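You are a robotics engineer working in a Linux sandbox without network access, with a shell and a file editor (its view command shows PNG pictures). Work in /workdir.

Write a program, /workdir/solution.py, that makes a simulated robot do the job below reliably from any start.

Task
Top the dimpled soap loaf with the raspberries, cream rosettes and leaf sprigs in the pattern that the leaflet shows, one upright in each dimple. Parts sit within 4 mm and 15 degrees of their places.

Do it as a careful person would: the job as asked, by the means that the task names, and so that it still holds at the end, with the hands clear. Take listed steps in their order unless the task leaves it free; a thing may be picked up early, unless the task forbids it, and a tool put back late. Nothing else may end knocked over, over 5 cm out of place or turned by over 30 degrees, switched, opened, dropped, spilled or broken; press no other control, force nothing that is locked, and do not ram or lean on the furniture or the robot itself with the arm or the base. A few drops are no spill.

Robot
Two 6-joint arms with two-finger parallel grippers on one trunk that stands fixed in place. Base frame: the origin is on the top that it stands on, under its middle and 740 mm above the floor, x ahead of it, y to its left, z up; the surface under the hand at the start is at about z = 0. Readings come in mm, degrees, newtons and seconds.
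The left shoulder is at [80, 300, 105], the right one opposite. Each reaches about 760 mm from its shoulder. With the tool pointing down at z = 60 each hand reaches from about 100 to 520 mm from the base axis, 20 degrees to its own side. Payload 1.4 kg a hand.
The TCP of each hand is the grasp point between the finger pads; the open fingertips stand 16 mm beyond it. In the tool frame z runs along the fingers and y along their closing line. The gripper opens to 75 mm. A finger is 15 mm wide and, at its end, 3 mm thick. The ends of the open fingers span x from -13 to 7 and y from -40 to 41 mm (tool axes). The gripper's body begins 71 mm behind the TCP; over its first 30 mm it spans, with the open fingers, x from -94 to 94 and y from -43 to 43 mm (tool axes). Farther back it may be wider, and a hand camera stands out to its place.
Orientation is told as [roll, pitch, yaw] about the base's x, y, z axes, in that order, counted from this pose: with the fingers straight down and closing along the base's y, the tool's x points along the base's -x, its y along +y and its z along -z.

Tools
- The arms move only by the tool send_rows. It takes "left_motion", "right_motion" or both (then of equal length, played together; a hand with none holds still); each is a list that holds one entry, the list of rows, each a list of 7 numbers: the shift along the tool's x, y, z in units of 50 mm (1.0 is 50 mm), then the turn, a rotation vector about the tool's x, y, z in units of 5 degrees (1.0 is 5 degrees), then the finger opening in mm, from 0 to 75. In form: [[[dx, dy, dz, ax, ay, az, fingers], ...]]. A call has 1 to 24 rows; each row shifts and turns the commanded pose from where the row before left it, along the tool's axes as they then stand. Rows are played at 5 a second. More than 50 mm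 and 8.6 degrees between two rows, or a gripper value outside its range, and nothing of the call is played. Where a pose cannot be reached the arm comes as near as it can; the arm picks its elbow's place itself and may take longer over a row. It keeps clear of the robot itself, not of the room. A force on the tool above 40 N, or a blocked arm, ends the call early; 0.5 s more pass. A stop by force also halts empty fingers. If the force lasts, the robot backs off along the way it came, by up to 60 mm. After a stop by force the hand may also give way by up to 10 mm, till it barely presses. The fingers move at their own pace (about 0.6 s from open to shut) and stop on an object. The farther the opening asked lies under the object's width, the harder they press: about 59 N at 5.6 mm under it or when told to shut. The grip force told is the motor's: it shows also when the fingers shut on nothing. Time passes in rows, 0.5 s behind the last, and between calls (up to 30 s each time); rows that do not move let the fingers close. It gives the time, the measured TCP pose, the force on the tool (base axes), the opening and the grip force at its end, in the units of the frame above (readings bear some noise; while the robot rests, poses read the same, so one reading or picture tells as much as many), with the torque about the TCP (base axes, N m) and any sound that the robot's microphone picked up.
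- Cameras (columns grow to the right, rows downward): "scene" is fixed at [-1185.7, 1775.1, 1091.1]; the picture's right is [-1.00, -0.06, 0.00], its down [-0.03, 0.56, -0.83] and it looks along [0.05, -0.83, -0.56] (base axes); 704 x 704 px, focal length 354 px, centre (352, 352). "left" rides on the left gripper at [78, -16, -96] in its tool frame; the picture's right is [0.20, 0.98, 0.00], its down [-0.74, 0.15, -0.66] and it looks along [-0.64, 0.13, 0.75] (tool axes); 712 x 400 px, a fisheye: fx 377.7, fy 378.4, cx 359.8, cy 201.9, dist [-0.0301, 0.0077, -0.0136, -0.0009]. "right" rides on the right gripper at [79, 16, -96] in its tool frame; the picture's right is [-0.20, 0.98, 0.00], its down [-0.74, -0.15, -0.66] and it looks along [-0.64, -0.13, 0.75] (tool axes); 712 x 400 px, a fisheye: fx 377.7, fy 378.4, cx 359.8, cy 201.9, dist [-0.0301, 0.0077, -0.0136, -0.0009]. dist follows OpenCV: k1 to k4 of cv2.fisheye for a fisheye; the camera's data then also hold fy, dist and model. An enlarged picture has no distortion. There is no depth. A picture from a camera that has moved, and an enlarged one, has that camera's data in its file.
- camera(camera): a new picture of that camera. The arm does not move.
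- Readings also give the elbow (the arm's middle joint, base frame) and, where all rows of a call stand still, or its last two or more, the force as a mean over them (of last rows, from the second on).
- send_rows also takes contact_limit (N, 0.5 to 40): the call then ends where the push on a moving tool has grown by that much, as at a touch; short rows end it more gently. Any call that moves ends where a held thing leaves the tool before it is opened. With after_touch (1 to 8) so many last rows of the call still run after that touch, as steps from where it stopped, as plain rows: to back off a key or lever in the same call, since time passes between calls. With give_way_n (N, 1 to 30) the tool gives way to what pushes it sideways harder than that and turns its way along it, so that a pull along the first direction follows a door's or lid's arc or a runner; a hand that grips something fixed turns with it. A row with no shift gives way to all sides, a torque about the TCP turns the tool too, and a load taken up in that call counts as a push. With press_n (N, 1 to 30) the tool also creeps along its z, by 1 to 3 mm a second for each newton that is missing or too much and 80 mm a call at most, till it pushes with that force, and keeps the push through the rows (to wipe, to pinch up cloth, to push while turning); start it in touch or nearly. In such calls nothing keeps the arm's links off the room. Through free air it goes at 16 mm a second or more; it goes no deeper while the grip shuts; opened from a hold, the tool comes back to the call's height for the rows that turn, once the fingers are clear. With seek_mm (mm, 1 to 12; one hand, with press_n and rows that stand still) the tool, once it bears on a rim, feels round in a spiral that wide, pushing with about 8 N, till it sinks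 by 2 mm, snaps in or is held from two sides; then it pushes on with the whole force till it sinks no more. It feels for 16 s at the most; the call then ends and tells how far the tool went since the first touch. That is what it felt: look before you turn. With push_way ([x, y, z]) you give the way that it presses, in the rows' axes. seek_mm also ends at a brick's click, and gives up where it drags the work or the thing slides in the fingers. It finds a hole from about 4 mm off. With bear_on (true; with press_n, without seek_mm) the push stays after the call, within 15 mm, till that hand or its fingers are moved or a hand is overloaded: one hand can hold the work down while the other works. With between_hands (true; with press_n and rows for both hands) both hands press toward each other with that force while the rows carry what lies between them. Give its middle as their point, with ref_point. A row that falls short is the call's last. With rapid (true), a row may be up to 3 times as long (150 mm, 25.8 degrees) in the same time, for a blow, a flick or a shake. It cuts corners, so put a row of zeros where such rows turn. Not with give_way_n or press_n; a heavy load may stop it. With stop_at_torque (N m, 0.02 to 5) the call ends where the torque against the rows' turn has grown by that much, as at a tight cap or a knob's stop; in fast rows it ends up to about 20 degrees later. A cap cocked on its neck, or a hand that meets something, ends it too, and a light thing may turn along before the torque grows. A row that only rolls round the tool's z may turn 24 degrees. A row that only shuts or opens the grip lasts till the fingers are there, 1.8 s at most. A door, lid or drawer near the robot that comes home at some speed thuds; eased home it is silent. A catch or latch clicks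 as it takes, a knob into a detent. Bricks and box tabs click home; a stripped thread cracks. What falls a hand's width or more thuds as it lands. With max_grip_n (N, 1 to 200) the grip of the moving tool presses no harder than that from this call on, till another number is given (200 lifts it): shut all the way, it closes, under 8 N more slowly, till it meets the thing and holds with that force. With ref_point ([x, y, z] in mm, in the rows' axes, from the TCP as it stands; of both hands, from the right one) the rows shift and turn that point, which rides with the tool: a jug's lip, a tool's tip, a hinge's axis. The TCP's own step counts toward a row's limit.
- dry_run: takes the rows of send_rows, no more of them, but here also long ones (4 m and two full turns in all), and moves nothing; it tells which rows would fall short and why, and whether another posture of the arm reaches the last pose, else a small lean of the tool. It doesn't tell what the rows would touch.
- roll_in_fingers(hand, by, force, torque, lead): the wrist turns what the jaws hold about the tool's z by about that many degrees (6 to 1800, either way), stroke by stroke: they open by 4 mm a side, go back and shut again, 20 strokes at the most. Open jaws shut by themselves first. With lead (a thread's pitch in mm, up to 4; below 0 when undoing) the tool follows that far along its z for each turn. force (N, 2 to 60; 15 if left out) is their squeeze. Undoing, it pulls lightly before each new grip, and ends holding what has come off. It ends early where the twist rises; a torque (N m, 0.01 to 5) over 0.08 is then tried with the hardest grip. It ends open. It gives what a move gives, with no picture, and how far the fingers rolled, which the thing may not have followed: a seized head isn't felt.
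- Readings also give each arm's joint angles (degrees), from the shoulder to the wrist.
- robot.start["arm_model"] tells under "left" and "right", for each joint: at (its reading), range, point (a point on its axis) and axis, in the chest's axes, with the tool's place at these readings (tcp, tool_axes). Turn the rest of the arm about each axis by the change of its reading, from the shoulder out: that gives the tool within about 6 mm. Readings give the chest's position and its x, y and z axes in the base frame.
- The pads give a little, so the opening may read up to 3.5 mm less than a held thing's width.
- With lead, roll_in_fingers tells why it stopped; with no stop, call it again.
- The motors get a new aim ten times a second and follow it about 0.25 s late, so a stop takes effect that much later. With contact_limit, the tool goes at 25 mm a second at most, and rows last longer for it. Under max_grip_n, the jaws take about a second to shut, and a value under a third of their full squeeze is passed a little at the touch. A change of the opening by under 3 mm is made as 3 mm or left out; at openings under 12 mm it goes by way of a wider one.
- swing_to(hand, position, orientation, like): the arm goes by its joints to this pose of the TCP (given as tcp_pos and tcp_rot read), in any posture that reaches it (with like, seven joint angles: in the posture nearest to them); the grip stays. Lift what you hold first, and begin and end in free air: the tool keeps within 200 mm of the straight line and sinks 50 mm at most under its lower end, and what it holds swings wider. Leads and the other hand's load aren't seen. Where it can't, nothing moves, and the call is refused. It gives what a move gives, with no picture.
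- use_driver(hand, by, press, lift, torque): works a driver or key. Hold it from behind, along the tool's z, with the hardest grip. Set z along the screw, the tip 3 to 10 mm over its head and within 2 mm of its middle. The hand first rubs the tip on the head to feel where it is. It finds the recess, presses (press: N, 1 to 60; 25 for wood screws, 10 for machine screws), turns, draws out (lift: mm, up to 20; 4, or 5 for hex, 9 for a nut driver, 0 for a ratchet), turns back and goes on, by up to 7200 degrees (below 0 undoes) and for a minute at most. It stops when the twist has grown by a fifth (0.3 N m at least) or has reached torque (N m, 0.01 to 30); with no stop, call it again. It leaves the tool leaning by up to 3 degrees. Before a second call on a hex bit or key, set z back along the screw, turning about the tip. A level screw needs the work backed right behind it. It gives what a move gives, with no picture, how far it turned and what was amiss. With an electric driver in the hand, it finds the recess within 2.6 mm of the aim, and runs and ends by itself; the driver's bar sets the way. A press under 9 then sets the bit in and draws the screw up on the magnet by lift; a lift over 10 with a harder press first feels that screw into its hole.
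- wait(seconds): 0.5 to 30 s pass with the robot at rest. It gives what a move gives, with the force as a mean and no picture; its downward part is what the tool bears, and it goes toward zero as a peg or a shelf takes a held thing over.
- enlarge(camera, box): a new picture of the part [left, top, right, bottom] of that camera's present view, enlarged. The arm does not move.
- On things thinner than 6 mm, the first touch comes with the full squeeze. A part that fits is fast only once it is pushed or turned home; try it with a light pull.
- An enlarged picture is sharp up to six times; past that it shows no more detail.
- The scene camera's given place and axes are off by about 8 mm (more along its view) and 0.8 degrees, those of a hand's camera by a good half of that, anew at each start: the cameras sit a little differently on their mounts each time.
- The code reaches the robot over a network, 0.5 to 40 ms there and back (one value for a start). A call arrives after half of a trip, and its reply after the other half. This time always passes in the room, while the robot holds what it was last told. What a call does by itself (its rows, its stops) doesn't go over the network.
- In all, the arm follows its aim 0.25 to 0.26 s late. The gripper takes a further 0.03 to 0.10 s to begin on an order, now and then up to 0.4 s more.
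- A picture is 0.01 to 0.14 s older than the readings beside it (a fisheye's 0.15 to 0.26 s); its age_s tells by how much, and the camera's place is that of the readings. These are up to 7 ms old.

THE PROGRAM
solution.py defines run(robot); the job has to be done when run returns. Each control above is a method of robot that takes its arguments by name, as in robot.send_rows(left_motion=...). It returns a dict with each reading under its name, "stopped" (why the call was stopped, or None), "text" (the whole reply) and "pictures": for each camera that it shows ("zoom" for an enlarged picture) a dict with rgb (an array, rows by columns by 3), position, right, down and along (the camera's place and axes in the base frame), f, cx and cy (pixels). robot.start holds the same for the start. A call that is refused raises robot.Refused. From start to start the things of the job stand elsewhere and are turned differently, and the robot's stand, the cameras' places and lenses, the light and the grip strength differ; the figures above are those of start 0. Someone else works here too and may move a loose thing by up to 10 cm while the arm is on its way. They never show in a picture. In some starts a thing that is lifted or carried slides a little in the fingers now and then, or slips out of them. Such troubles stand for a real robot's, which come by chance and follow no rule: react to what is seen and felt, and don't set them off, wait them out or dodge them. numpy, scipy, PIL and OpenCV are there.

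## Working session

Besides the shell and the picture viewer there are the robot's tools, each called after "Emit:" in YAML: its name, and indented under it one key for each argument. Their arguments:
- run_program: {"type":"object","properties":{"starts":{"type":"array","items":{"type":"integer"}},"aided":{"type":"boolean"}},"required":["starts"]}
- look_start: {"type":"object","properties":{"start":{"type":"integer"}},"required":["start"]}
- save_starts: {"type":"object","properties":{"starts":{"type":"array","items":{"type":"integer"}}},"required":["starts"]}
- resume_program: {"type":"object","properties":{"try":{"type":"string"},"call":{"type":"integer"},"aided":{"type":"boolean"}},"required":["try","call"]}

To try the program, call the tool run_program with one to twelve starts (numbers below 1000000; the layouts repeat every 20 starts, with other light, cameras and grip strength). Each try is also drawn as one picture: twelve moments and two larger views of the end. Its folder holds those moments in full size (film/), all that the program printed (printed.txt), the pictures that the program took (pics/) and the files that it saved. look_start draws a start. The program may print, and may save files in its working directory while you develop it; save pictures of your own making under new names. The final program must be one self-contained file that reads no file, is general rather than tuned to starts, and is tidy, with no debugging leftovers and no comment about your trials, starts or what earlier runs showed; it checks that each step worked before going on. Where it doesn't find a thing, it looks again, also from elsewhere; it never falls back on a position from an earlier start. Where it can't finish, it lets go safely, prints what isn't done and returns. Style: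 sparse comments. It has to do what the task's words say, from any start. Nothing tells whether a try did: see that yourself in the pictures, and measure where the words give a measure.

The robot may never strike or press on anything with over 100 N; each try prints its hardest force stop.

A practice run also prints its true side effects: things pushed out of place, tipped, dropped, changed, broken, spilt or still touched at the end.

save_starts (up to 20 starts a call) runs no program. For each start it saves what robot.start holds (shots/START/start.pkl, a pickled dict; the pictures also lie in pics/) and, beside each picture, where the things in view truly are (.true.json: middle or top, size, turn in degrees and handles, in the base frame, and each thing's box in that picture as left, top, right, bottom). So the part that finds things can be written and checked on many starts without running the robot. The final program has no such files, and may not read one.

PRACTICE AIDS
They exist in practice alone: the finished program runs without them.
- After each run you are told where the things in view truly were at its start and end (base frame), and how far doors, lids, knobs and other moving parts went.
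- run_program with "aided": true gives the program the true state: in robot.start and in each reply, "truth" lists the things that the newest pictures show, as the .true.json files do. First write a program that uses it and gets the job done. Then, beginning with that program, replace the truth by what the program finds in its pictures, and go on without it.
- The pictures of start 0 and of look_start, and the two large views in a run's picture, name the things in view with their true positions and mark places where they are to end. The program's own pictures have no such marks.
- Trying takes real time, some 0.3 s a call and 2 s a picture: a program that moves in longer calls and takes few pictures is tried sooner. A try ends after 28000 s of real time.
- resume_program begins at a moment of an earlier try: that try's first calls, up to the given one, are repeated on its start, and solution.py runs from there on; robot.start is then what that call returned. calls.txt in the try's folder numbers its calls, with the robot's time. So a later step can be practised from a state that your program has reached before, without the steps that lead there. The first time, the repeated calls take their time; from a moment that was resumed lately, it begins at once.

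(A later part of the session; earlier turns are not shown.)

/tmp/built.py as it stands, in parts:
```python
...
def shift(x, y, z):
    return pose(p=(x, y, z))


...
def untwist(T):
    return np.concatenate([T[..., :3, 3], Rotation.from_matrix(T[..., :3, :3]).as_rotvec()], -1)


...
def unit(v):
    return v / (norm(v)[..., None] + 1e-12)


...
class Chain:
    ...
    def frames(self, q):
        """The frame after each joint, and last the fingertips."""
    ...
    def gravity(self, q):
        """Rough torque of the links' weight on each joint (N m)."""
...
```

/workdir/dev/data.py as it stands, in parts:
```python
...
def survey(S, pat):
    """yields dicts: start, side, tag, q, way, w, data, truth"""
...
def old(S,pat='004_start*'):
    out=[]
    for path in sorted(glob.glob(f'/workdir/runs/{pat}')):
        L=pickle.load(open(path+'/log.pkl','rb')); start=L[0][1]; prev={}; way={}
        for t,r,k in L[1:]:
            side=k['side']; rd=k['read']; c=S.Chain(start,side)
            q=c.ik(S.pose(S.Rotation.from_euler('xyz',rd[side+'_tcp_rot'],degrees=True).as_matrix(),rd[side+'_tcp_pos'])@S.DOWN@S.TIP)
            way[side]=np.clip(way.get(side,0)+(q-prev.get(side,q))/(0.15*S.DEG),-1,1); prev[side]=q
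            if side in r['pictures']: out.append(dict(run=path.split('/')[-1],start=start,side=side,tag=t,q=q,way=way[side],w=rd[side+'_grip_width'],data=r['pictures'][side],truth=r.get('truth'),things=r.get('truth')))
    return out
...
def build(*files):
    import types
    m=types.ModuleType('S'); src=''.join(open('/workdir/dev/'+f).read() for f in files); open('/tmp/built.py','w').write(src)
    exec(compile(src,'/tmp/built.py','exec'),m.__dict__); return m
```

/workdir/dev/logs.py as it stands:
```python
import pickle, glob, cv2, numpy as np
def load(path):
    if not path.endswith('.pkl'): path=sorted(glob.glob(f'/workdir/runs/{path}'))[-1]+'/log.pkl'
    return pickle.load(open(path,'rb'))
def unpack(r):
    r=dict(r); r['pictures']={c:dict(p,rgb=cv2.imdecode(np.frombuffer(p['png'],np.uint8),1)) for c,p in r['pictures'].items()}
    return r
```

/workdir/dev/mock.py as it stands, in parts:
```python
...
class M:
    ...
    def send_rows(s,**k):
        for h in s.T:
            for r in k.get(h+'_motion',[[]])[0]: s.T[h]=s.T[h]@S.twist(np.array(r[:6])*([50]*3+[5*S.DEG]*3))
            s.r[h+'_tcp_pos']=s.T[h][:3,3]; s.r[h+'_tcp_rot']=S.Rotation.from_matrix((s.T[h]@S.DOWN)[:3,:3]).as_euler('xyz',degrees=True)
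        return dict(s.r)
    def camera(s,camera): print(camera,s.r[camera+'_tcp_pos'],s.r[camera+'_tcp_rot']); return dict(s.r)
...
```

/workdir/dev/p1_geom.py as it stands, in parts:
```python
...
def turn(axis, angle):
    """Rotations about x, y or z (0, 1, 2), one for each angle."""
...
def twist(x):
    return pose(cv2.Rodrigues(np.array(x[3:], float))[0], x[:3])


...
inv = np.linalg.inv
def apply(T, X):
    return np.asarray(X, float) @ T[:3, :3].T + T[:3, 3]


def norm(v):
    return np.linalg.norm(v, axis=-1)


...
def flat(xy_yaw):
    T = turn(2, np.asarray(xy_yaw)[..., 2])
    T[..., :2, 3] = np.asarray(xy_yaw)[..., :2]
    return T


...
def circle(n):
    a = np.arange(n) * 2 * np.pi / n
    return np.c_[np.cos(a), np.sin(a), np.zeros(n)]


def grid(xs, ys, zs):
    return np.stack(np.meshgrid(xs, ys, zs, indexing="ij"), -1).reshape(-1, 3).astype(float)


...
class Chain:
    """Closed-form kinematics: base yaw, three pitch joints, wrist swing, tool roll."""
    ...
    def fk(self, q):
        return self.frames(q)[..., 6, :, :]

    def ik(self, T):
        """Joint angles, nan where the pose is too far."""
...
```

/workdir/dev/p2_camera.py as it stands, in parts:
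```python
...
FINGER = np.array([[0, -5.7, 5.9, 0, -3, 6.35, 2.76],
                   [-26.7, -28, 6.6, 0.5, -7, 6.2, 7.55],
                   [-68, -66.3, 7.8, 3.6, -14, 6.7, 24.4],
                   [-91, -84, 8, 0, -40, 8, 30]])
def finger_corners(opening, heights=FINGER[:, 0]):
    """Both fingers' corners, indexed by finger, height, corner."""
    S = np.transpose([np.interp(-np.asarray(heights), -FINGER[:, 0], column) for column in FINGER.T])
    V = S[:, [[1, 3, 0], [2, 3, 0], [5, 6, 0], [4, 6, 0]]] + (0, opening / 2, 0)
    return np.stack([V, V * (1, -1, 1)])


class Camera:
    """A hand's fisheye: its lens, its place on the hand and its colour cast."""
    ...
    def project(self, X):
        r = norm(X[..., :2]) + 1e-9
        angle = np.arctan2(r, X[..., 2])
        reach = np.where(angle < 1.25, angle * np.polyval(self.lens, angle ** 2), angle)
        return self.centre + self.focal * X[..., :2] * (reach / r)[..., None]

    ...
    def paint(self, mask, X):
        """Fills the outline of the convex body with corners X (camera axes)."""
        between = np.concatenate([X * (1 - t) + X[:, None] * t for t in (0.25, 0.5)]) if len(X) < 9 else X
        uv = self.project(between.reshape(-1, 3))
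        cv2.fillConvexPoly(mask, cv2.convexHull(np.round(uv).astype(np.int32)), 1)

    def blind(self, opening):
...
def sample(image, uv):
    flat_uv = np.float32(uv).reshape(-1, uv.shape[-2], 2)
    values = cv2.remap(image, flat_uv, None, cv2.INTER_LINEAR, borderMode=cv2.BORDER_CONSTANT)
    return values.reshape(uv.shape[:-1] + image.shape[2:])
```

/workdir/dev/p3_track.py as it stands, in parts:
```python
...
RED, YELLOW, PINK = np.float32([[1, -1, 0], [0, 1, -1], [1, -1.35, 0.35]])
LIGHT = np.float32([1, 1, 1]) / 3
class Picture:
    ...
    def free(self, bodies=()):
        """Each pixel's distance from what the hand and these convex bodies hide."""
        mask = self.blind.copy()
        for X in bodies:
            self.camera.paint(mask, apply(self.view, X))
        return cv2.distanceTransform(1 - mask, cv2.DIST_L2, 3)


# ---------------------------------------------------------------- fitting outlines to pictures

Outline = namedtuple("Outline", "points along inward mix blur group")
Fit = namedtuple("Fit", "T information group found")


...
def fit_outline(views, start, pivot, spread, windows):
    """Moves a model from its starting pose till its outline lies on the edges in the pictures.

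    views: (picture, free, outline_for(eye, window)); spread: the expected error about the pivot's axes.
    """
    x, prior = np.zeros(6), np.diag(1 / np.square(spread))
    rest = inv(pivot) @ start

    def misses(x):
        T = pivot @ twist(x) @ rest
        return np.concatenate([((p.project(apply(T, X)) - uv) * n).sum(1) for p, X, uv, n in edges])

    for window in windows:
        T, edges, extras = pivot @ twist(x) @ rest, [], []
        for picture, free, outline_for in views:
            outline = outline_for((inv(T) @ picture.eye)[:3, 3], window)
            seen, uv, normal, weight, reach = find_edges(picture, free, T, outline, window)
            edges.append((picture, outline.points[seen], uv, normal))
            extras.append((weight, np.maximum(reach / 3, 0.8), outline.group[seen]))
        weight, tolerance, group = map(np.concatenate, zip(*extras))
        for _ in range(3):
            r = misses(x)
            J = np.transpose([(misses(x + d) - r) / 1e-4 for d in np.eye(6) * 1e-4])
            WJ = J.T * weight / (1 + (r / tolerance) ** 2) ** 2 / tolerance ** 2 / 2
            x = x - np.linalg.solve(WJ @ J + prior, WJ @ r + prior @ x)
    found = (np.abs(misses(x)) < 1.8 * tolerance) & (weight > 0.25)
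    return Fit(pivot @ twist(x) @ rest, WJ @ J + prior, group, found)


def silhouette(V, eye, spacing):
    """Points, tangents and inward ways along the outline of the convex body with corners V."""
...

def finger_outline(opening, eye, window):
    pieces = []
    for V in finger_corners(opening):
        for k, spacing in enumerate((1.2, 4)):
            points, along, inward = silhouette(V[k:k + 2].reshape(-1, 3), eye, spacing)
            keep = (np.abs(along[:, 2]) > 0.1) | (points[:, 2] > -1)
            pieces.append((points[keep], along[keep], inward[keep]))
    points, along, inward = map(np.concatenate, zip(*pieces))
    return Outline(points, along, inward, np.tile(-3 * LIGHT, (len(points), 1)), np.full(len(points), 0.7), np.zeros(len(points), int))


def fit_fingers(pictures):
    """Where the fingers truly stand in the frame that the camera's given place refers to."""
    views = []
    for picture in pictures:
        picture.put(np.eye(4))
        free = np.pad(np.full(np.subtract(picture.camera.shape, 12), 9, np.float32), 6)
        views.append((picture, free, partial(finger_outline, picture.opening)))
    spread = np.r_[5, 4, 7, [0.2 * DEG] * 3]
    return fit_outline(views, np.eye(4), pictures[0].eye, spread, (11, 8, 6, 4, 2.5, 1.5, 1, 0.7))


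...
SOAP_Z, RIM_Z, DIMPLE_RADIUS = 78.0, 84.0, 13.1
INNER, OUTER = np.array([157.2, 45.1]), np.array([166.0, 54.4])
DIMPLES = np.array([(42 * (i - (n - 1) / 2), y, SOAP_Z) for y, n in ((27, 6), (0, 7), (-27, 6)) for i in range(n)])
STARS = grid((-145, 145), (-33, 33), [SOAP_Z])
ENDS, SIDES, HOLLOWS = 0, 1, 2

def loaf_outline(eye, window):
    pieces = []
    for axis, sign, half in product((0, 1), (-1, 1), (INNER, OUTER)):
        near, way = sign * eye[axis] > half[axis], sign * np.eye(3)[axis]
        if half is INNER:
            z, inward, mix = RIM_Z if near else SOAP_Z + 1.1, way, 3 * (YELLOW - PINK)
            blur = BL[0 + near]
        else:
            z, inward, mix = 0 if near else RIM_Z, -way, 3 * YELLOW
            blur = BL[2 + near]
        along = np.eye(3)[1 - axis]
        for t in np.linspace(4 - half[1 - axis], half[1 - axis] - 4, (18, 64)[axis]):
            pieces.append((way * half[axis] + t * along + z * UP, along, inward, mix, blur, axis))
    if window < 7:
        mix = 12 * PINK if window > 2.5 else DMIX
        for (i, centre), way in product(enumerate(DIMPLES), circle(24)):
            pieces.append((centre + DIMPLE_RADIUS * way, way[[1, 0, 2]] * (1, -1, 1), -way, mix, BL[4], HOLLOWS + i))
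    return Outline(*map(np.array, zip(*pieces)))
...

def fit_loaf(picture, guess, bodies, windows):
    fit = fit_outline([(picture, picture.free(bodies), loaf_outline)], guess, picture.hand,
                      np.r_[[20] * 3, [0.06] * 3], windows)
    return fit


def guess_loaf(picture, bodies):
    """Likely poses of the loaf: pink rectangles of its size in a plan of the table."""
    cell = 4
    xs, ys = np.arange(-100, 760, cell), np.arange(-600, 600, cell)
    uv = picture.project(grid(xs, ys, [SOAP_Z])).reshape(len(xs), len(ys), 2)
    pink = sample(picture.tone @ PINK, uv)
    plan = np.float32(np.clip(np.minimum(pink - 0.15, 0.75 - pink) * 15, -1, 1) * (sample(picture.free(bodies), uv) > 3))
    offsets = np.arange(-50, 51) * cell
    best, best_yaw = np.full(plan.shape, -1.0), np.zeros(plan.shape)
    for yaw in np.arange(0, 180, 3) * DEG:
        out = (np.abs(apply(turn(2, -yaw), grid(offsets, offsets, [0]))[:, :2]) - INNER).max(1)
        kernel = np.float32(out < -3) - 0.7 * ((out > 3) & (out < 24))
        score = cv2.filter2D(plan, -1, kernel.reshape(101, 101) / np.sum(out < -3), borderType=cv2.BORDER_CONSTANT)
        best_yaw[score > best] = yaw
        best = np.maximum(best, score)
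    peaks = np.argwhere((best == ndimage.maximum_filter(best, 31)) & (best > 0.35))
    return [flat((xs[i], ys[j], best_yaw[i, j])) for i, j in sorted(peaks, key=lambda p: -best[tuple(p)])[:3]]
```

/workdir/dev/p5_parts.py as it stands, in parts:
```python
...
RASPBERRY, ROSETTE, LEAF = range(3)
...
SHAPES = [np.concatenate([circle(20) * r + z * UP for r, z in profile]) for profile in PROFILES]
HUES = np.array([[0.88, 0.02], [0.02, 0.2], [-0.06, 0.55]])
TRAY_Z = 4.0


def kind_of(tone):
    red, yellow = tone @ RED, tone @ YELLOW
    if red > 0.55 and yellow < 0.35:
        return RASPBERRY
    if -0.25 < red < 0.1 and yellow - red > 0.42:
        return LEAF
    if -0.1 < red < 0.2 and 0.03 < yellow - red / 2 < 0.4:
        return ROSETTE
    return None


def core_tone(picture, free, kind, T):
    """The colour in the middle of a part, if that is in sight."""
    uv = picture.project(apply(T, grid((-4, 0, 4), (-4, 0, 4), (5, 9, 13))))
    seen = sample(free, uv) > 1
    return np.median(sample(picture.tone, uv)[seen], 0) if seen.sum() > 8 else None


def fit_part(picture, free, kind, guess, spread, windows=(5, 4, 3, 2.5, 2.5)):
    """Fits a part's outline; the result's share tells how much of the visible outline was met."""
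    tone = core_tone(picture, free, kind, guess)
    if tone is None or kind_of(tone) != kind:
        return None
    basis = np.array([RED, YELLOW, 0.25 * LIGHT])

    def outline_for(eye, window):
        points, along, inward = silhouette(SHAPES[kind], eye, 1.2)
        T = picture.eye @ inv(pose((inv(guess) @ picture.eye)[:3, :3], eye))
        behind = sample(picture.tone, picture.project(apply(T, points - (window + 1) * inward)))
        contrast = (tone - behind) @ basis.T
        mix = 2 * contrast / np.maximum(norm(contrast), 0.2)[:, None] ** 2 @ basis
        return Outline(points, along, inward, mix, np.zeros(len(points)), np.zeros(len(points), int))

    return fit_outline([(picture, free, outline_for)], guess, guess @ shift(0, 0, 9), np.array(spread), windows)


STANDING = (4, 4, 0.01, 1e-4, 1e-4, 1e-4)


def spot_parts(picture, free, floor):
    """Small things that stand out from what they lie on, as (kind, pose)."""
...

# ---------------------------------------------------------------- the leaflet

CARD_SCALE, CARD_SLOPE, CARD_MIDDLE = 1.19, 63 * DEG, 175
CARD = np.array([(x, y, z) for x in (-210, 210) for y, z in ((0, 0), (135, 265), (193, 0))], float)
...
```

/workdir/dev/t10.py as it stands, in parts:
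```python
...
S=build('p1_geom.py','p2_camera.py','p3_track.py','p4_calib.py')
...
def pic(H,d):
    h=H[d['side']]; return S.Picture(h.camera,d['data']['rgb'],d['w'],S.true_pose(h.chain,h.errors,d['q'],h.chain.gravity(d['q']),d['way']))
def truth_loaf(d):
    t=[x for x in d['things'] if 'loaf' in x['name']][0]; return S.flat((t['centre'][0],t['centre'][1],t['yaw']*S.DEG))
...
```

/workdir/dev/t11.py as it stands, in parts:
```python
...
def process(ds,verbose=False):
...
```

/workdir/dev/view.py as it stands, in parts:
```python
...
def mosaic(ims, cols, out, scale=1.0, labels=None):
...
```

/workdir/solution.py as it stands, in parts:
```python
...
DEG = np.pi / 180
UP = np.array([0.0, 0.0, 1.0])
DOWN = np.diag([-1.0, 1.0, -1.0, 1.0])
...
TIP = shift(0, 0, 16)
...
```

View /workdir/pics/v.png

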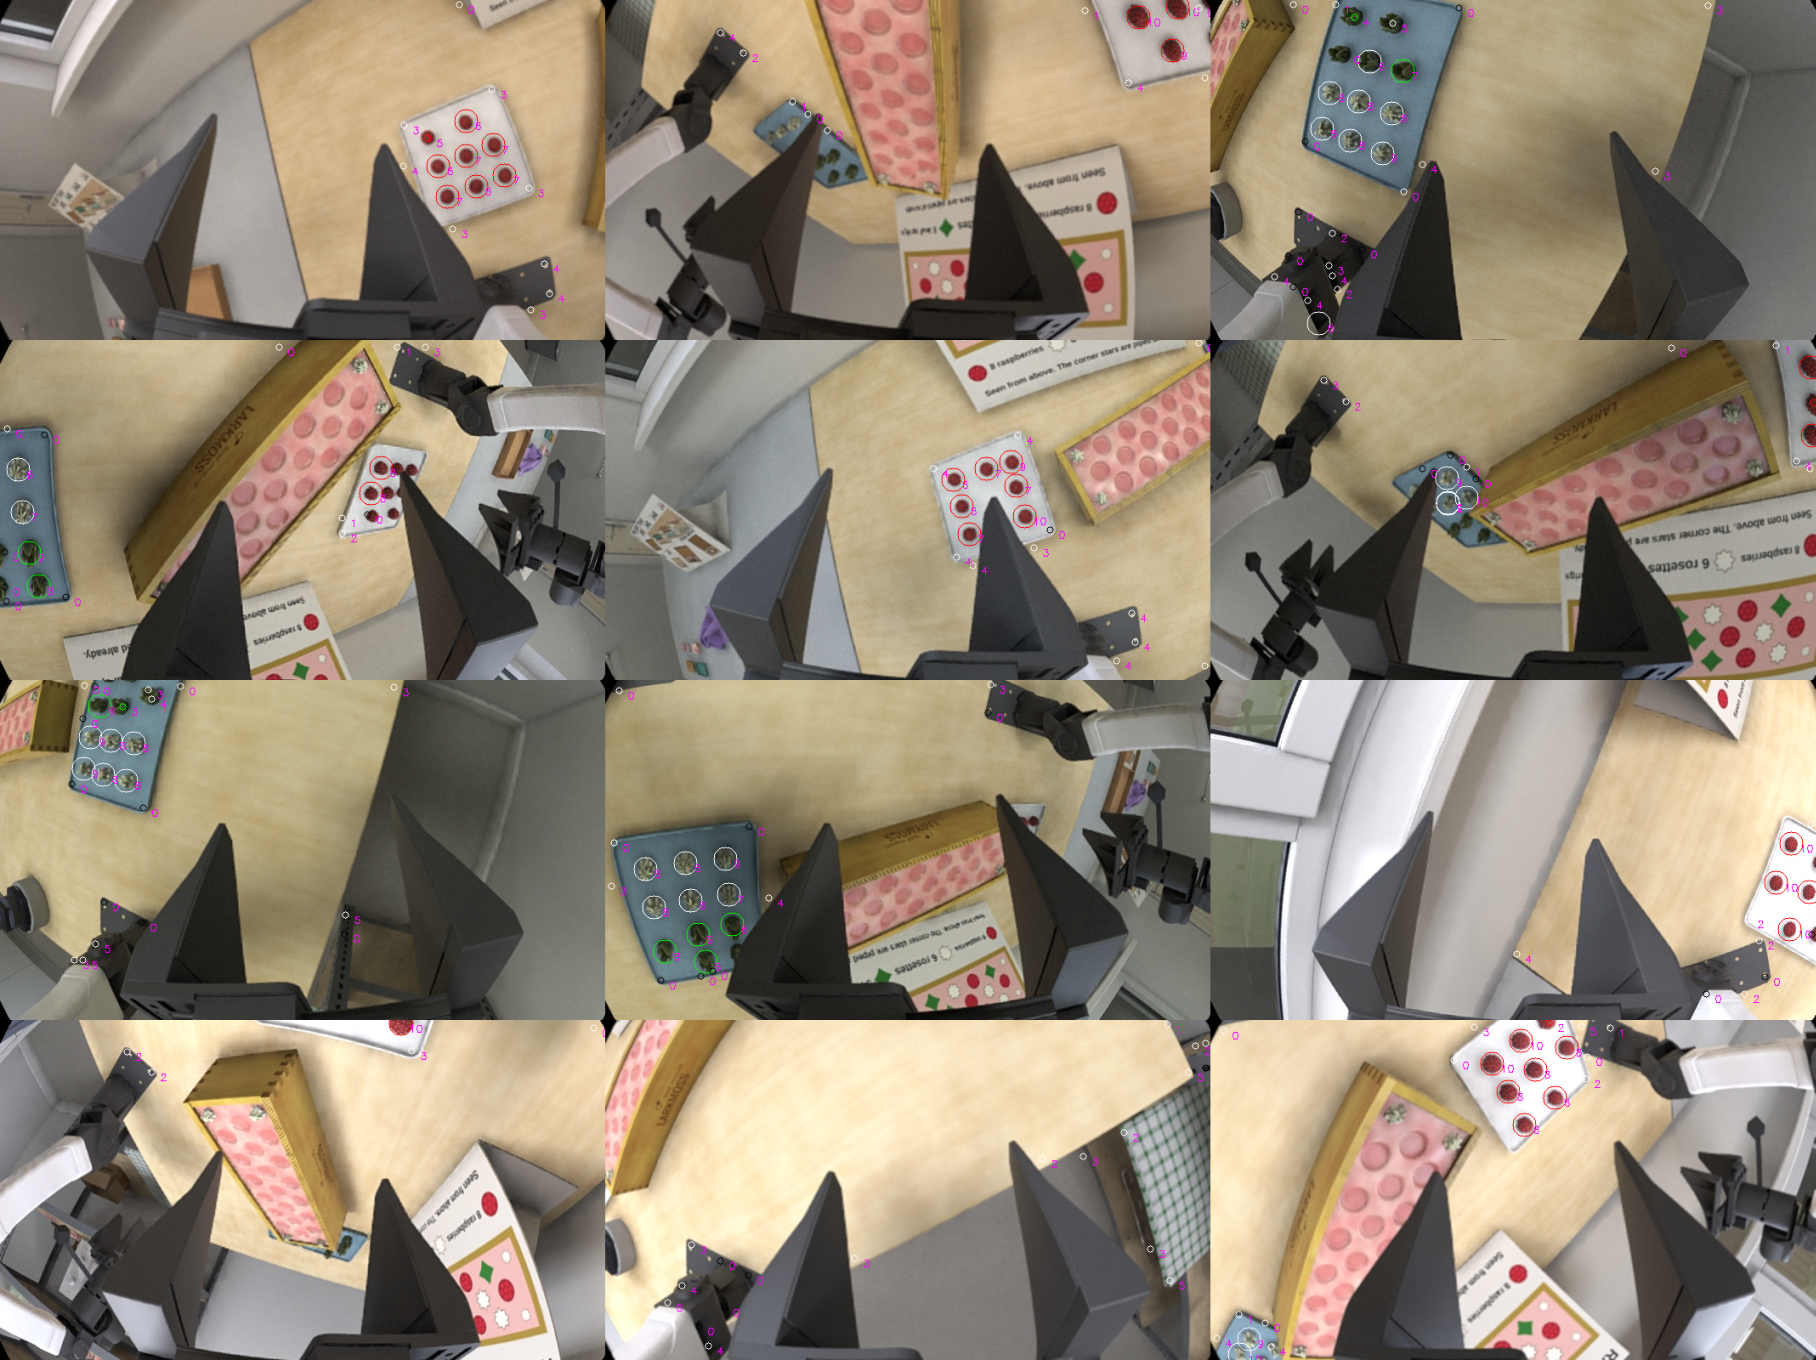

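```bash
cd /workdir/dev; cat > t14.py <<'E'
import t10
from data import *
t10.S=build('p1_geom.py','p2_camera.py','p3_track.py','p4_calib.py','p5_parts.py')
from t11 import *
D=survey(S,'006_*')+old(S); rows=[]
for run in sorted({d['run'] for d in D}):
    ds=[d for d in D if d['run']==run]
    H,sights,stands,cost,inn,keep=process(ds)
    W=S.flat(stands[-1])@S.inv(truth_loaf(ds[-1]))
    if W[0,0]<0: W=S.flat(stands[-1])@S.turn(2,np.pi)@S.inv(truth_loaf(ds[-1]))
    th={tuple(x['centre']):x['name'] for d in ds for x in d['things'] if x['size'][0]<30}
    X=S.apply(W,list(th)); K=[0 if 'rasp' in n else 1 if 'ros' in n else 2 for n in th.values()]
    for d in ds:
        p=pic(H,d); free=p.free([S.apply(S.flat(stands[-1]),S.grid((-170,170),(-58,58),(0,90)))])
        tab=np.median(p.tone[(abs(p.tone@S.RED-.12)<.05)&(abs(p.tone@S.YELLOW-.26)<.06)&(p.blind==0)]@S.LIGHT)
        for kind,T,f,sc,tone in S.spot_parts(p,free,4):
            dd=S.norm(X[:,:2]-T[:2,3]); i=dd.argmin()
            if tone is None: continue
            bg=np.median(S.sample(p.tone,p.project(S.apply(T,S.circle(24)*19+[0,0,10]))),0)
            rows.append((K[i] if dd[i]<14 else -1,tone@S.RED,tone@S.YELLOW,tone@S.LIGHT,(tone-bg)@S.LIGHT,tone@S.LIGHT-tab,sc,0 if f is None or len(f.found)<25 else f.found.mean(),S.norm(T[:3,3]-p.eye[:3,3])))
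rows=np.array(rows); np.save('rows.npy',rows)
im=np.full((600,1500,3),255,np.uint8)
for r in rows:
    col=[(255,0,0),(0,0,255),(0,160,0),(170,170,170)][int(r[0])]
    if r[0]<0 and r[7]<.55: continue
    cv2.circle(im,(int(100+r[1]*330),int(500-r[2]*500)),2,col,-1); cv2.circle(im,(int(600+(r[2]-r[1])*400),int(100-r[4]*250)),2,col,-1); cv2.circle(im,(int(1100+(r[2]-r[1])*400),int(50-r[5]*250)),2,col,-1)
mosaic([im],1,'../pics/v.png')
for k in (0,1,2,-1): m=rows[:,0]==k; print(k,m.sum()); print(np.percentile(rows[m,1:],[1,10,50,90,99],axis=0))
E
python3 t14.py
```

```text
0 716
[[  0.56  -0.02   3.64  -1.44  -1.39   0.42   0.   165.06]
 [  0.71   0.01   3.82  -1.31  -1.22   0.59   0.4  263.92]
 [  0.84   0.05   4.07  -1.12  -1.     0.76   1.   355.01]
 [  0.92   0.08   4.35  -0.86  -0.79   0.93   1.   454.57]
 [  0.97   0.11   4.59   1.71  -0.6    0.95   1.   611.78]]
1 313
[[ -0.1    0.02   3.97  -0.5   -1.01   0.37   0.   168.59]
 [ -0.02   0.11   4.28  -0.29  -0.68   0.54   0.55 223.44]
 [  0.     0.18   4.58  -0.12  -0.47   0.8    0.8  357.13]
 [  0.02   0.22   4.87   0.01  -0.23   0.92   1.   512.58]
 [  0.04   0.23   5.11   0.11  -0.17   0.94   1.   671.34]]
2 361
[[ -0.14   0.13   3.14  -1.14  -1.82   0.44   0.   176.91]
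 [ -0.12   0.32   3.44  -1.03  -1.54   0.55   0.27 234.47]
 [ -0.08   0.39   3.72  -0.85  -1.29   0.71   0.7  317.6 ]
 [ -0.05   0.5    4.04  -0.59  -1.03   0.86   0.92 456.48]
 [ -0.02   0.6    4.32   0.1   -0.86   0.93   0.99 690.58]]
-1 4681
[[ -0.69  -0.17   3.2   -1.06  -1.84   0.35   0.   200.88]
 [ -0.15  -0.07   3.94  -0.72  -1.1    0.38   0.   285.96]
 [  0.04   0.08   4.68  -0.27  -0.34   0.5    0.12 373.32]
 [  0.13   0.28   5.08   0.56   0.01   0.68   0.41 558.  ]
 [  1.26   0.78   5.38   1.71   0.26   0.81   0.71 723.78]]
```

View /workdir/pics/v.png

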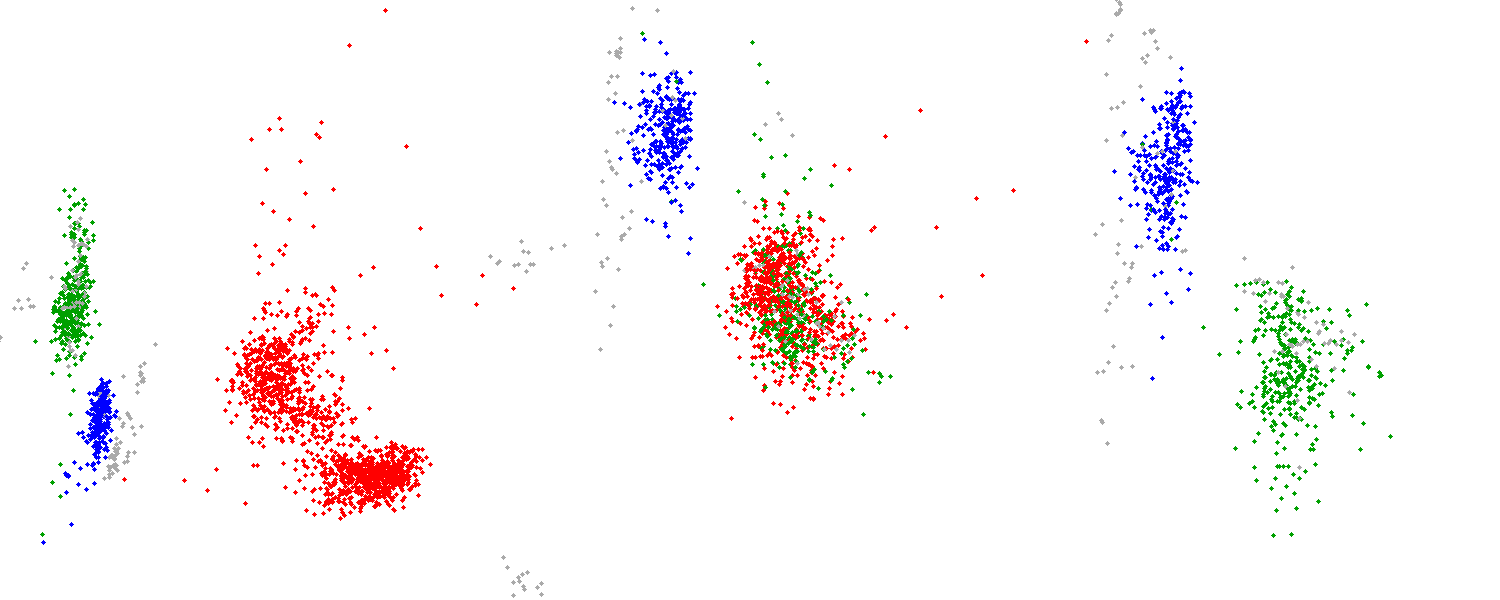

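```bash
cd /workdir/dev; cat > t15.py <<'E'
from data import *
S=build('p1_geom.py')
np.set_printoptions(precision=2,suppress=True,linewidth=170)
for path in sorted(glob.glob('/workdir/runs/00[56]_*')):
    L=load(path+'/log.pkl')
    for side,sg in (('left',[-1,1,1,1,-1,-1]),('right',[1]*6)):
        c=S.Chain(L[0][2],side); G=[(k,L[i-1][2]) for i,(t,tag,k) in enumerate(L) if t=='note' and tag=='go' and k['side']==side]
        J=lambda r:np.array(r[side+'_joint angles'])[[0,1,3,4,5,6]]*sg+[0,0,-13.74,13.74,-90*sg[4],0]
        cmd=np.array([g['cmd'] for g,r in G])/S.DEG; q=np.array([J(r) for g,r in G]); d=np.diff(cmd,axis=0); e=(q-cmd)[1:]; out=[]
        for j in range(6):
            m=abs(d[:,j])>1.5; A=np.c_[np.ones(m.sum()),-np.sign(d[m,j])]; x=np.linalg.lstsq(A,e[m,j],rcond=None)[0]
            out.append('%5.2f %4.2f (%.2f)'%(*x,np.std(e[m,j]-A@x)))
        print(path[-8:],side[0],' | '.join(out))
E
python3 t15.py
```

```text
5_start2 l -0.29 0.04 (0.02) |  0.20 0.19 (0.18) | -0.15 0.34 (0.02) | -0.07 0.19 (0.16) | -0.13 0.07 (0.00) | -0.13 0.00 (0.06)
5_start2 r  0.12 0.04 (0.08) | -0.00 0.22 (0.00) |  0.15 0.31 (0.04) | -0.18 0.15 (0.06) |  0.01 0.23 (0.14) | -0.11 0.28 (0.35)
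_start13 l  0.20 -0.16 (0.35) |  0.11 -0.05 (0.36) | -0.05 -0.06 (0.52) |  0.05 0.41 (0.65) | -0.03 0.02 (0.54) |  0.11 -0.19 (0.39)
_start13 r  0.14 0.11 (0.26) | -0.02 0.16 (0.20) | -0.18 0.06 (0.36) |  0.22 0.15 (0.34) |  0.12 0.29 (0.17) |  0.16 0.15 (0.24)
6_start3 l  0.26 0.20 (0.39) |  0.01 0.15 (0.17) |  0.16 0.18 (0.24) | -0.14 0.15 (0.19) |  0.04 0.25 (0.23) |  0.32 0.47 (0.26)
6_start3 r  0.04 0.08 (0.24) | -0.04 0.16 (0.20) | -0.16 0.18 (0.17) |  0.24 0.25 (0.14) |  0.09 0.31 (0.22) |  0.17 0.20 (0.20)
6_start5 l -0.22 -0.10 (0.74) |  0.06 0.00 (0.15) |  0.23 0.21 (0.29) | -0.25 0.23 (0.47) | -0.30 0.03 (0.96) | -0.36 -0.15 (0.60)
6_start5 r  0.13 0.10 (0.25) | -0.14 0.23 (0.26) | -0.00 0.40 (0.44) | -0.01 0.43 (0.31) |  0.24 0.30 (0.16) |  0.22 0.18 (0.31)
6_start9 l  0.25 0.09 (0.31) | -0.26 0.18 (0.17) |  0.20 0.20 (0.20) |  0.06 0.14 (0.27) |  0.15 0.17 (0.19) |  0.32 0.18 (0.41)
6_start9 r -0.02 0.17 (0.36) | -0.02 0.14 (0.22) | -0.11 0.15 (0.29) |  0.17 0.24 (0.30) | -0.08 0.29 (0.19) |  0.03 0.22 (0.33)
```

```bash
cd /workdir/dev; cat > t16.py <<'E'
from data import *
from scipy.optimize import least_squares
S=build('p1_geom.py')
np.set_printoptions(precision=2,suppress=True,linewidth=190)
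for path in sorted(glob.glob('/workdir/runs/006_*')):
    L=load(path+'/log.pkl')
    for side,sg in (('left',[-1,1,1,1,-1,-1]),('right',[1]*6)):
        c=S.Chain(L[0][2],side); G=[(k,L[i-1][2]) for i,(t,tag,k) in enumerate(L) if t=='note' and tag=='go' and k['side']==side]
        J=lambda r:np.array(r[side+'_joint angles'])[[0,1,3,4,5,6]]*sg+[0,0,-13.74,13.74,-90*sg[4],0]
        cmd=np.array([g['cmd'] for g,r in G]); q=np.array([J(r) for g,r in G]); d=np.diff(cmd,axis=0)/S.DEG; m=abs(d)>1.5
        def f(x): return np.r_[((q-c.ik(S.twist(x[:6]*([1]*3+[S.DEG]*3))@c.fk(cmd))/S.DEG)[1:]+x[6:]*np.sign(d))[m],x[:6]*.02]
        r=least_squares(f,np.zeros(12),loss='soft_l1',f_scale=.1); e=np.zeros(d.shape); e[m]=r.fun[:-6]
        print(path[-8:],side[0],r.x,np.sqrt((e**2).sum(0)/m.sum(0)))
        if 'start9' in path and side=='left': print(np.c_[e,np.sign(d)*m])
E
python3 t16.py
```

```text
_start13 l [-1.4   2.02 -0.34  0.14  0.34 -0.05 -0.13 -0.16  0.1   0.34 -0.06 -0.14] [0.28 0.3  0.49 0.51 0.4  0.41]
_start13 r [-0.78 -0.88 -0.32 -0.16 -0.04  0.11  0.17  0.14 -0.    0.16  0.27  0.14] [0.26 0.18 0.37 0.37 0.16 0.3 ]
6_start3 l [ 0.15  1.06 -1.38  0.11 -0.1   0.04  0.22  0.23  0.14  0.17  0.27  0.29] [0.23 0.22 0.21 0.2  0.17 0.23]
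6_start3 r [ 0.17  0.57  0.57 -0.03 -0.04 -0.1   0.14  0.2   0.2   0.2   0.35  0.17] [0.17 0.16 0.18 0.12 0.17 0.17]
6_start5 l [-0.77  1.58 -1.78  0.38  0.5   0.17 -0.04 -0.    0.21  0.18 -0.08  0.11] [0.33 0.3  0.31 0.33 0.46 0.35]
6_start5 r [-0.68  1.37  0.21 -0.02  0.11 -0.14  0.08  0.3   0.35  0.43  0.23  0.21] [0.19 0.25 0.43 0.26 0.11 0.25]
6_start9 l [-0.9   0.25 -0.1  -0.11  0.03 -0.05  0.1   0.05  0.18  0.14  0.19  0.12] [0.23 0.18 0.18 0.18 0.33 0.28]
[[ 0.18 -0.01 -0.07 -0.04  0.    0.    1.   -1.    1.    1.    0.    0.  ]
 [-0.15 -0.27  0.05 -0.17 -0.1  -0.1   1.   -1.    1.   -1.    1.   -1.  ]
 [ 0.    0.    0.    0.    0.    0.    0.    0.    0.    0.    0.    0.  ]
 [ 0.    0.    0.    0.    0.    0.    0.    0.    0.    0.    0.    0.  ]
 [ 0.    0.    0.    0.    0.    0.    0.    0.    0.    0.    0.    0.  ]
 [-0.02  0.05 -0.32  0.37 -0.82  0.38 -1.   -1.   -1.    1.   -1.   -1.  ]
 [-0.01 -0.05  0.07  0.32  0.05  0.03 -1.    1.   -1.   -1.    1.    1.  ]
 [-0.1   0.13 -0.23  0.   -0.14 -0.13 -1.   -1.    1.   -0.   -1.    1.  ]
 [ 0.06 -0.16  0.33  0.01  0.17  0.07 -1.   -1.   -1.   -1.   -1.   -1.  ]
 [-0.55 -0.07  0.08  0.    0.   -0.31  1.   -1.    1.   -1.    0.   -1.  ]
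 [ 0.05 -0.39  0.   -0.   -0.05 -0.12 -1.    1.   -0.   -1.   -1.    1.  ]
 [-0.   -0.02 -0.12  0.05 -0.02  0.02  1.   -1.   -1.    1.    1.    1.  ]
 [ 0.38  0.    0.03 -0.14  0.34  0.65  1.    0.    1.    1.   -1.    1.  ]]
6_start9 r [-0.05  2.08  1.83  0.29 -0.06 -0.04  0.27  0.18  0.15  0.19  0.34  0.07] [0.28 0.17 0.14 0.32 0.15 0.27]
```

```bash
cd /workdir/dev; cat > p6_hand.py <<'E'


# ---------------------------------------------------------------- moving a hand

FRICTION = np.array([0.15, 0.25, 0.25, 0.2, 0.22, 0.15]) * DEG
GRIP_N = 6


class Mishap(Exception):
    """A step did not go as planned; the job looks again and goes on."""


def eased(length):
    """Fractions of a way that is so many full rows long, with a soft start and a softer end."""
    n = 2
    while True:
        k = np.arange(n)
        speed = np.minimum(np.minimum((k + 1) / 2.5, ((n - k) / 4) ** 1.7), 1)
        if speed.sum() >= length:
            return np.cumsum(speed) / speed.sum()
        n += 1


class Hand:
    def __init__(self, robot, side):
        self.robot, self.side = robot, side
        self.sign = 1 if side == "left" else -1
        self.chain = Chain(robot.start, side)
        self.errors, self.sightings = USUAL_ERRORS, 0
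        self.play, self.bias = np.zeros(6), np.zeros(6)
        self.read(robot.start)
        self.command, self.opening = self.q, self.width
        self.camera = Camera(robot.start["pictures"][side], self.chain.fk(self.q))
        self.held = None

    def read(self, reply):
        R = Rotation.from_euler("xyz", reply[self.side + "_tcp_rot"], degrees=True).as_matrix()
        self.q = self.chain.ik(pose(R, reply[self.side + "_tcp_pos"]) @ DOWN @ TIP)
        self.width = reply[self.side + "_grip_width"]

    def offset(self, q, play=0):
        """True joint angles less their readings."""
        return self.errors[0] + self.errors[1] * self.chain.gravity(q) + self.errors[2] * play

    @property
    def angles(self):
        return self.q + self.offset(self.q, self.play)

    @property
    def pose(self):
        return self.chain.fk(self.angles) @ twist(self.errors[3])

    def angles_for(self, T):
        return self.chain.ik(T @ inv(twist(self.errors[3])))

    def slack(self, angles):
        return self.chain.slack(angles - self.offset(self.q))

    def send(self, path, **options):
        """Plays commanded joint angles, a row for each."""
        poses = self.chain.fk(np.r_[[self.command], path]) @ inv(TIP)
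        steps = untwist(inv(poses[:-1]) @ poses[1:]) / np.repeat([50, 5 * DEG], 3)
        rows = np.c_[steps, np.full(len(steps), self.opening)].tolist()
        for i in range(0, len(rows), 24):
            before = self.q
            reply = self.robot.send_rows(**{self.side + "_motion": [rows[i:i + 24]]}, **options)
            self.read(reply)
            self.play = np.clip(self.play + (self.q - before) / (0.15 * DEG), -1, 1)
            self.command = path[min(i + 24, len(rows)) - 1]
            if reply["stopped"]:
                self.command = self.q - self.bias
                raise Mishap(f"the {self.side} hand was stopped: {reply['stopped']}")

    def move(self, *goals, pace=40, extra=0):
        """Goes to true joint angles by the joints, or to a true pose in a straight line.

        The command leads each joint by its friction. Returns what the joints still lack.
        """
        path, command, angles, play, sure = [], self.command, self.angles, self.play, np.zeros(6)
        for goal in goals:
            there = self.angles_for(goal) if goal.ndim == 2 else goal
            if not self.slack(there) > -2:
                raise Mishap(f"a pose is out of the {self.side} arm's reach")
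            step, angles = there - angles, there
            way = np.sign(step) * (np.abs(step) > 0.06 * DEG)
            play = np.where(way, way, play)
            sure = np.where(np.abs(step) > 0.6 * DEG, way, sure)
            target = there - self.offset(there - self.offset(there), play)
            start, command = command, target + FRICTION * way - self.bias + extra * (extra * way > 0)
            fine = np.linspace(start, command, 41)
            if goal.ndim == 2:
                poses = self.chain.fk(fine)
                poses[:, :3, 3] = np.linspace(poses[0, :3, 3], poses[-1, :3, 3], 41)
                fine = np.where(np.isnan(self.chain.ik(poses)), fine, self.chain.ik(poses))
            poses = self.chain.fk(fine) @ inv(TIP)
            steps = untwist(inv(poses[:-1]) @ poses[1:])
            size = np.maximum.reduce([norm(steps[:, :3]), norm(steps[:, 3:]) * 310, np.abs(np.diff(fine, axis=0)).max(1) * 280])
            run = np.r_[0, np.cumsum(size + 1e-9)]
            path += list(np.transpose([np.interp(eased(run[-1] / pace) * run[-1], run, column) for column in fine.T]))
        self.send(np.array(path))
        self.play = np.where(sure, sure, self.play)
        lack = target - self.q
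        if norm(self.chain.fk(target)[:3, 3] - self.chain.fk(self.q)[:3, 3]) > 12 or np.abs(lack).max() > 4 * DEG:
            self.command = self.q - self.bias
            raise Mishap(f"the {self.side} arm fell short")
        if np.all(extra == 0):
            self.bias -= 0.3 * np.clip(lack, -0.5 * DEG, 0.5 * DEG)
        return lack * (lack * way > 0)

    def reach(self, T, tolerance, tries=4, pace=15):
        """Goes straight to a pose, then takes up what friction has left."""
        extra = 0
        for _ in range(tries):
            extra = extra + self.move(T, pace=pace, extra=extra)
            if norm(self.pose[:3, 3] - T[:3, 3]) < tolerance:
                break

    def grip(self, opening):
        self.opening = float(opening)
        self.send(np.tile(self.command, (5, 1)), max_grip_n=GRIP_N)

    def look(self):
        rgb = self.robot.camera(camera=self.side)["pictures"][self.side]["rgb"]
        return Picture(self.camera, rgb, self.width, self.pose)

    def balls(self, angles):
        """Spheres round the hand and the arm: centres and radii. The hand's come first."""
        F = self.chain.frames(angles)
        hand = np.array([(x, y, -99, 28) for x in (-74, -42, -10) for y in (-24, 24)]
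                        + [(86, -16 * self.sign, -119, 26), (40, -8 * self.sign, -130, 16), (-44, 0, -135, 42)])
        P = F[..., :3, 3]
        centres = [hand[:, :3] @ np.swapaxes(F[..., 6, :3, :3], -1, -2) + P[..., 6:, :],
                   P[..., 4:5, :] + 45 * F[..., 3:4, :3, 0], P[..., 4:5, :]]
        centres += [P[..., j:j + 1, :] + np.linspace(0, 0.8, 5)[:, None] * (P[..., j - 1:j, :] - P[..., j:j + 1, :]) for j in (3, 2)]
        return np.concatenate(centres + [P[..., 1:2, :]], -2), np.r_[hand[:, 3], 46, 42, [44] * 10, 55]


# ---------------------------------------------------------------- what stands on the table

DIMPLE_DEPTH = 3.0
HEIGHTS = 20, 21.5, 26


class Part:
    def __init__(self, kind, T):
        self.kind, self.T = kind, T

    @property
    def middle(self):
        return apply(self.T, 10 * UP)


def box_gap(X, half, top):
    out = np.concatenate([np.abs(X[..., :2]) - half, X[..., 2:] - top], -1)
    return norm(np.maximum(out, 0)) + np.minimum(out.max(-1), 0)


class Scene:
    def __init__(self, hands):
        self.hands = hands
        self.loaf = self.card = self.pattern = None
        self.loose, self.topped = [], {}

    def seat(self, dimple, loaf=None):
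        return (self.loaf if loaf is None else loaf) @ shift(*DIMPLES[dimple] - DIMPLE_DEPTH * UP)

    def parts(self):
        return self.loose + [Part(kind, self.seat(i)) for i, kind in self.topped.items() if self.loaf is not None]

    def fixed_gap(self, X):
        """Distance from the table, the robot's feet and mast, the loaf and the leaflet."""
        gaps = [X[..., 2] - TRAY_Z, norm(X[..., :2]) - 50]
        gaps += [box_gap(X - hand.chain.base, half, top) for hand in self.hands for half, top in (((42, 105), 25), ((45, 45), 80))]
        if self.loaf is None:
            gaps.append(X[..., 2] - 110)
        else:
            L = apply(inv(self.loaf), X)
            cavity = (INNER - np.abs(L[..., :2])).min(-1)
            gaps += [box_gap(L, OUTER, SOAP_Z), np.maximum(box_gap(L, OUTER, RIM_Z), cavity)]
            gaps.append(np.maximum(norm(np.abs(L[..., :2]) - STARS[3, :2]) - 10, L[..., 2] - 88))
        if self.card is None:
            gaps.append(np.maximum(350 - X[..., 0], X[..., 2] - 300))
        else:
            C = apply(inv(self.card), X)
            face = C[..., 2] * np.cos(CARD_SLOPE) - C[..., 1] * np.sin(CARD_SLOPE)
            gaps.append(np.maximum(box_gap(C - (0, 95, 0), (210, 100), 265), face) - 8)
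        return np.minimum.reduce(gaps)

    def part_gap(self, X, skip=None):
        gap = np.full(X.shape[:-1], 99.0)
        for part in self.parts():
            if skip is None or norm(part.middle - skip) > 12:
                d = X - part.middle
                size = 10.5 if part.T[2, 2] > 0.9 else 15
                gap = np.minimum(gap, np.maximum(norm(d[..., :2]) - size, d[..., 2] + 10 - HEIGHTS[part.kind]))
        return gap

    def gap(self, hand, angles, opening=None, skip=None, fine=False):
        """The least room round the arm in each posture."""
        angles = np.nan_to_num(angles)
        centres, radii = hand.balls(angles)
        heights = -np.r_[np.arange(0, 33, 4), 45, 68, 91] if fine else FINGER[:, 0]
        points = finger_corners(hand.opening if opening is None else opening, heights).reshape(-1, 3)
        if hand.held is not None and not fine:
            points = np.r_[points, apply(hand.held.T, SHAPES[hand.held.kind][::5])]
        T = hand.chain.fk(angles)
        X = np.concatenate([points @ np.swapaxes(T[..., :3, :3], -1, -2) + T[..., None, :3, 3], centres[..., :-4, :]], -2)
        r = np.r_[np.zeros(len(points)), radii[:-4]]
        gaps = [(np.minimum(self.fixed_gap(X), self.part_gap(X, skip)) - r).min(-1)]
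        other, = (h for h in self.hands if h is not hand)
        mine = np.concatenate([centres, T[..., None, :3, 3] - 30 * T[..., None, :3, 2]], -2), np.r_[radii, 45]
        theirs = np.r_[other.balls(other.angles)[0], apply(other.pose, [-30 * UP])], mine[1]
        for (A, a), (B, b) in ((mine, theirs), ((centres[..., :9, :], radii[:9]), (centres[..., -5:, :], radii[-5:] - 10))):
            gaps.append((norm(A[..., None, :] - B[..., None, :, :]) - a[:, None] - b).min((-1, -2)))
        return np.minimum.reduce(gaps)

    def bodies(self):
        """The big things that hide parts of the table."""
        out = [] if self.card is None else [apply(self.card, CARD)]
        if self.loaf is not None:
            out.append(apply(self.loaf, grid((-167, 167), (-55, 55), (0, RIM_Z))))
        return out

    def robot_bodies(self, hand):
        out = [grid((-45, 45), (-45, 45), (0, 60))] + [h.chain.base + grid((-42, 42), (-105, 105), (0, 25)) for h in self.hands]
        cube = grid((-0.8, 0.8), (-0.8, 0.8), (-0.8, 0.8))
        for h in self.hands:
            centres, radii = h.balls(h.angles)
            out += [c + r * cube for c, r in list(zip(centres, radii))[-6 if h is hand else 0:]]
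        return out
E
python3 - <<'E'
s=open('/workdir/dev/p2_camera.py').read()
s=s.replace('''        between = np.concatenate([X * (1 - t) + X[:, None] * t for t in (0.25, 0.5)]) if len(X) < 9 else X
        uv = self.project(between.reshape(-1, 3))
        cv2.fillConvexPoly(mask, cv2.convexHull(np.round(uv).astype(np.int32)), 1)
''','''        if len(X) < 9:
            X = np.concatenate([X * (1 - t) + X[:, None] * t for t in (0.12, 0.25, 0.37, 0.5)]).reshape(-1, 3)
        X = X[unit(X)[:, 2] > 0.2]
        if len(X):
            cv2.fillConvexPoly(mask, cv2.convexHull(np.round(self.project(X)).astype(np.int32)), 1)
''')
open('/workdir/dev/p2_camera.py','w').write(s)
s=open('/workdir/dev/p3_track.py').read()
s=s.replace('''Fit = namedtuple("Fit", "T information group found")
''','''

class Fit(namedtuple("Fit", "T information group found")):
    def share(self, which=Ellipsis, least=25):
        """How much of the visible outline was met, counting it as no fewer than so many points."""
        return self.found[which].sum() / max(least, len(self.found[which]))
''')
s=s.replace("WJ @ J + prior, group, found)","WJ @ J, group, found)")
a=s.index("def fit_loaf"); b=s.index("def guess_loaf")
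s=s[:a]+'''def fit_loaf(picture, guess, bodies, known):
    """The loaf's outline fitted near a guess that is rough or known, or None if it isn't there."""
    windows = (6, 4, 3, 2.5, 2) if known else (14, 10, 8, 6, 4, 3, 2.5, 2)
    spread = np.repeat((3, 0.012) if known else (20, 0.06), 3)
    fit = fit_outline([(picture, picture.free(bodies), loaf_outline)], guess, picture.hand, spread, windows)
    hollows = fit.group >= HOLLOWS
    if known:
        good = fit.share(~hollows, 50) > 0.6 and (hollows.sum() < 40 or fit.share(hollows) > 0.45)
    else:
        good = fit.share(fit.group == ENDS, 22) > 0.55 and fit.share(fit.group == SIDES) > 0.65
        good = good and (fit.share(hollows, 60) > 0.55 or fit.share(~hollows, 200) > 0.85)
    return fit if good and fit.T[2, 2] > np.cos(10 * DEG) and abs(fit.T[2, 3]) < 45 else None


'''+s[b:]
open('/workdir/dev/p3_track.py','w').write(s)
s=open('/workdir/dev/p5_parts.py').read()
a=s.index("def kind_of"); b=s.index("# ---------------------------------------------------------------- the leaflet")
s=s[:a]+'''def kind_of(tone):
    red, yellow = tone @ RED, tone @ YELLOW
    if 0.55 < red < 1.15 and yellow < 0.35:
        return RASPBERRY
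    if -0.22 < red < 0.15 and yellow - red > 0.29:
        return LEAF
    if -0.1 < red < 0.2 and yellow - red / 2 > 0.08 and yellow - red < 0.29:
        return ROSETTE
    return None


def core_tone(picture, free, T):
    """The colour in the middle of a part, if that is in sight."""
    uv = picture.project(apply(T, grid((-4, 0, 4), (-4, 0, 4), (5, 9, 13))))
    seen = sample(free, uv) > 1
    return np.median(sample(picture.tone, uv)[seen], 0) if seen.sum() > 8 else None


STANDING = (4, 4, 0.01, 1e-4, 1e-4, 1e-4)


def fit_part(picture, free, kind, guess, spread=STANDING, windows=(5, 4, 3, 2.5, 2.5)):
    """A part's outline fitted near a guess, or None if no part of that kind is there."""
    tone = core_tone(picture, free, guess)
    if tone is None or kind_of(tone) != kind:
        return None
    basis = np.array([RED, YELLOW, 0.25 * LIGHT])

    def outline_for(T, window):
        points, along, inward = silhouette(SHAPES[kind], (inv(T) @ picture.eye)[:3, 3], 1.2)
        behind = sample(picture.tone, picture.project(apply(T, points - (window + 1) * inward)))
        contrast = (tone - behind) @ basis.T
        mix = 2 * contrast / np.maximum(norm(contrast), 0.2)[:, None] ** 2 @ basis
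        return Outline(points, along, inward, mix, np.full(len(points), -0.5), np.zeros(len(points), int))

    return fit_outline([(picture, free, outline_for)], guess, guess @ shift(0, 0, 9), np.array(spread), windows)


def spot_parts(picture, free, floor):
    """Small things that stand out from what they lie on and have a part's colour and outline."""
    cell = 1.5
    xs, ys = (np.arange(c - 420, c + 420, cell) for c in picture.eye[:2, 3])
    X = grid(xs, ys, [floor + 10]).reshape(len(xs), len(ys), 3)
    uv = picture.project(X)
    seen = (sample(free, uv) > 1) & (unit(picture.eye[:3, 3] - X)[..., 2] > 0.5)
    plan = sample(picture.tone, uv) @ np.array([RED, YELLOW, 0.3 * LIGHT]).T
    plan = np.uint8(np.clip(plan * 110 + (80, 80, -80), 0, 255))
    odd = np.float32(np.minimum(norm(np.float32(plan) - cv2.medianBlur(plan, 31)) / 22, 1) * seen)
    r = norm(grid(np.arange(-14, 15), np.arange(-14, 15), [0])).reshape(29, 29) * cell
    disc, ring = r < 9, (r > 15) & (r < 21)
    score = cv2.filter2D(odd, -1, disc / disc.sum() - ring / ring.sum())
    found = []
    for i, j in np.argwhere((score == ndimage.maximum_filter(score, 13)) & (score > 0.4)):
        T = shift(xs[i], ys[j], floor)
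        tone = core_tone(picture, free, T)
        kind = None if tone is None else kind_of(tone)
        fit = None if kind is None else fit_part(picture, free, kind, T)
        if fit is not None and fit.share(least=40) > 0.55:
            found.append((kind, fit))
    return found


'''+s[b:]
s=s.replace("HUES = np.array([[0.88, 0.02], [0.02, 0.2], [-0.06, 0.55]])\n","")
open('/workdir/dev/p5_parts.py','w').write(s)
s=open('/workdir/dev/p3_track.py').read()
s=s.replace("outline_for((inv(T) @ picture.eye)[:3, 3], window)","outline_for(T, window)").replace("outline_for(eye, window));","outline_for(pose, window));")
s=s.replace("def finger_outline(opening, eye, window):\n    pieces = []\n    for V in finger_corners(opening):","def finger_outline(picture, T, window):\n    pieces, eye = [], (inv(T) @ picture.eye)[:3, 3]\n    for V in finger_corners(picture.opening):")
s=s.replace("partial(finger_outline, picture.opening)","partial(finger_outline, picture)")
s=s.replace("def loaf_outline(eye, window):\n    pieces = []","def loaf_outline(picture, T, window):\n    pieces, eye = [], (inv(T) @ picture.eye)[:3, 3]")
s=s.replace("picture.free(bodies), loaf_outline)]","picture.free(bodies), partial(loaf_outline, picture))]")
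open('/workdir/dev/p3_track.py','w').write(s)
E
```

```text
(no output)
```

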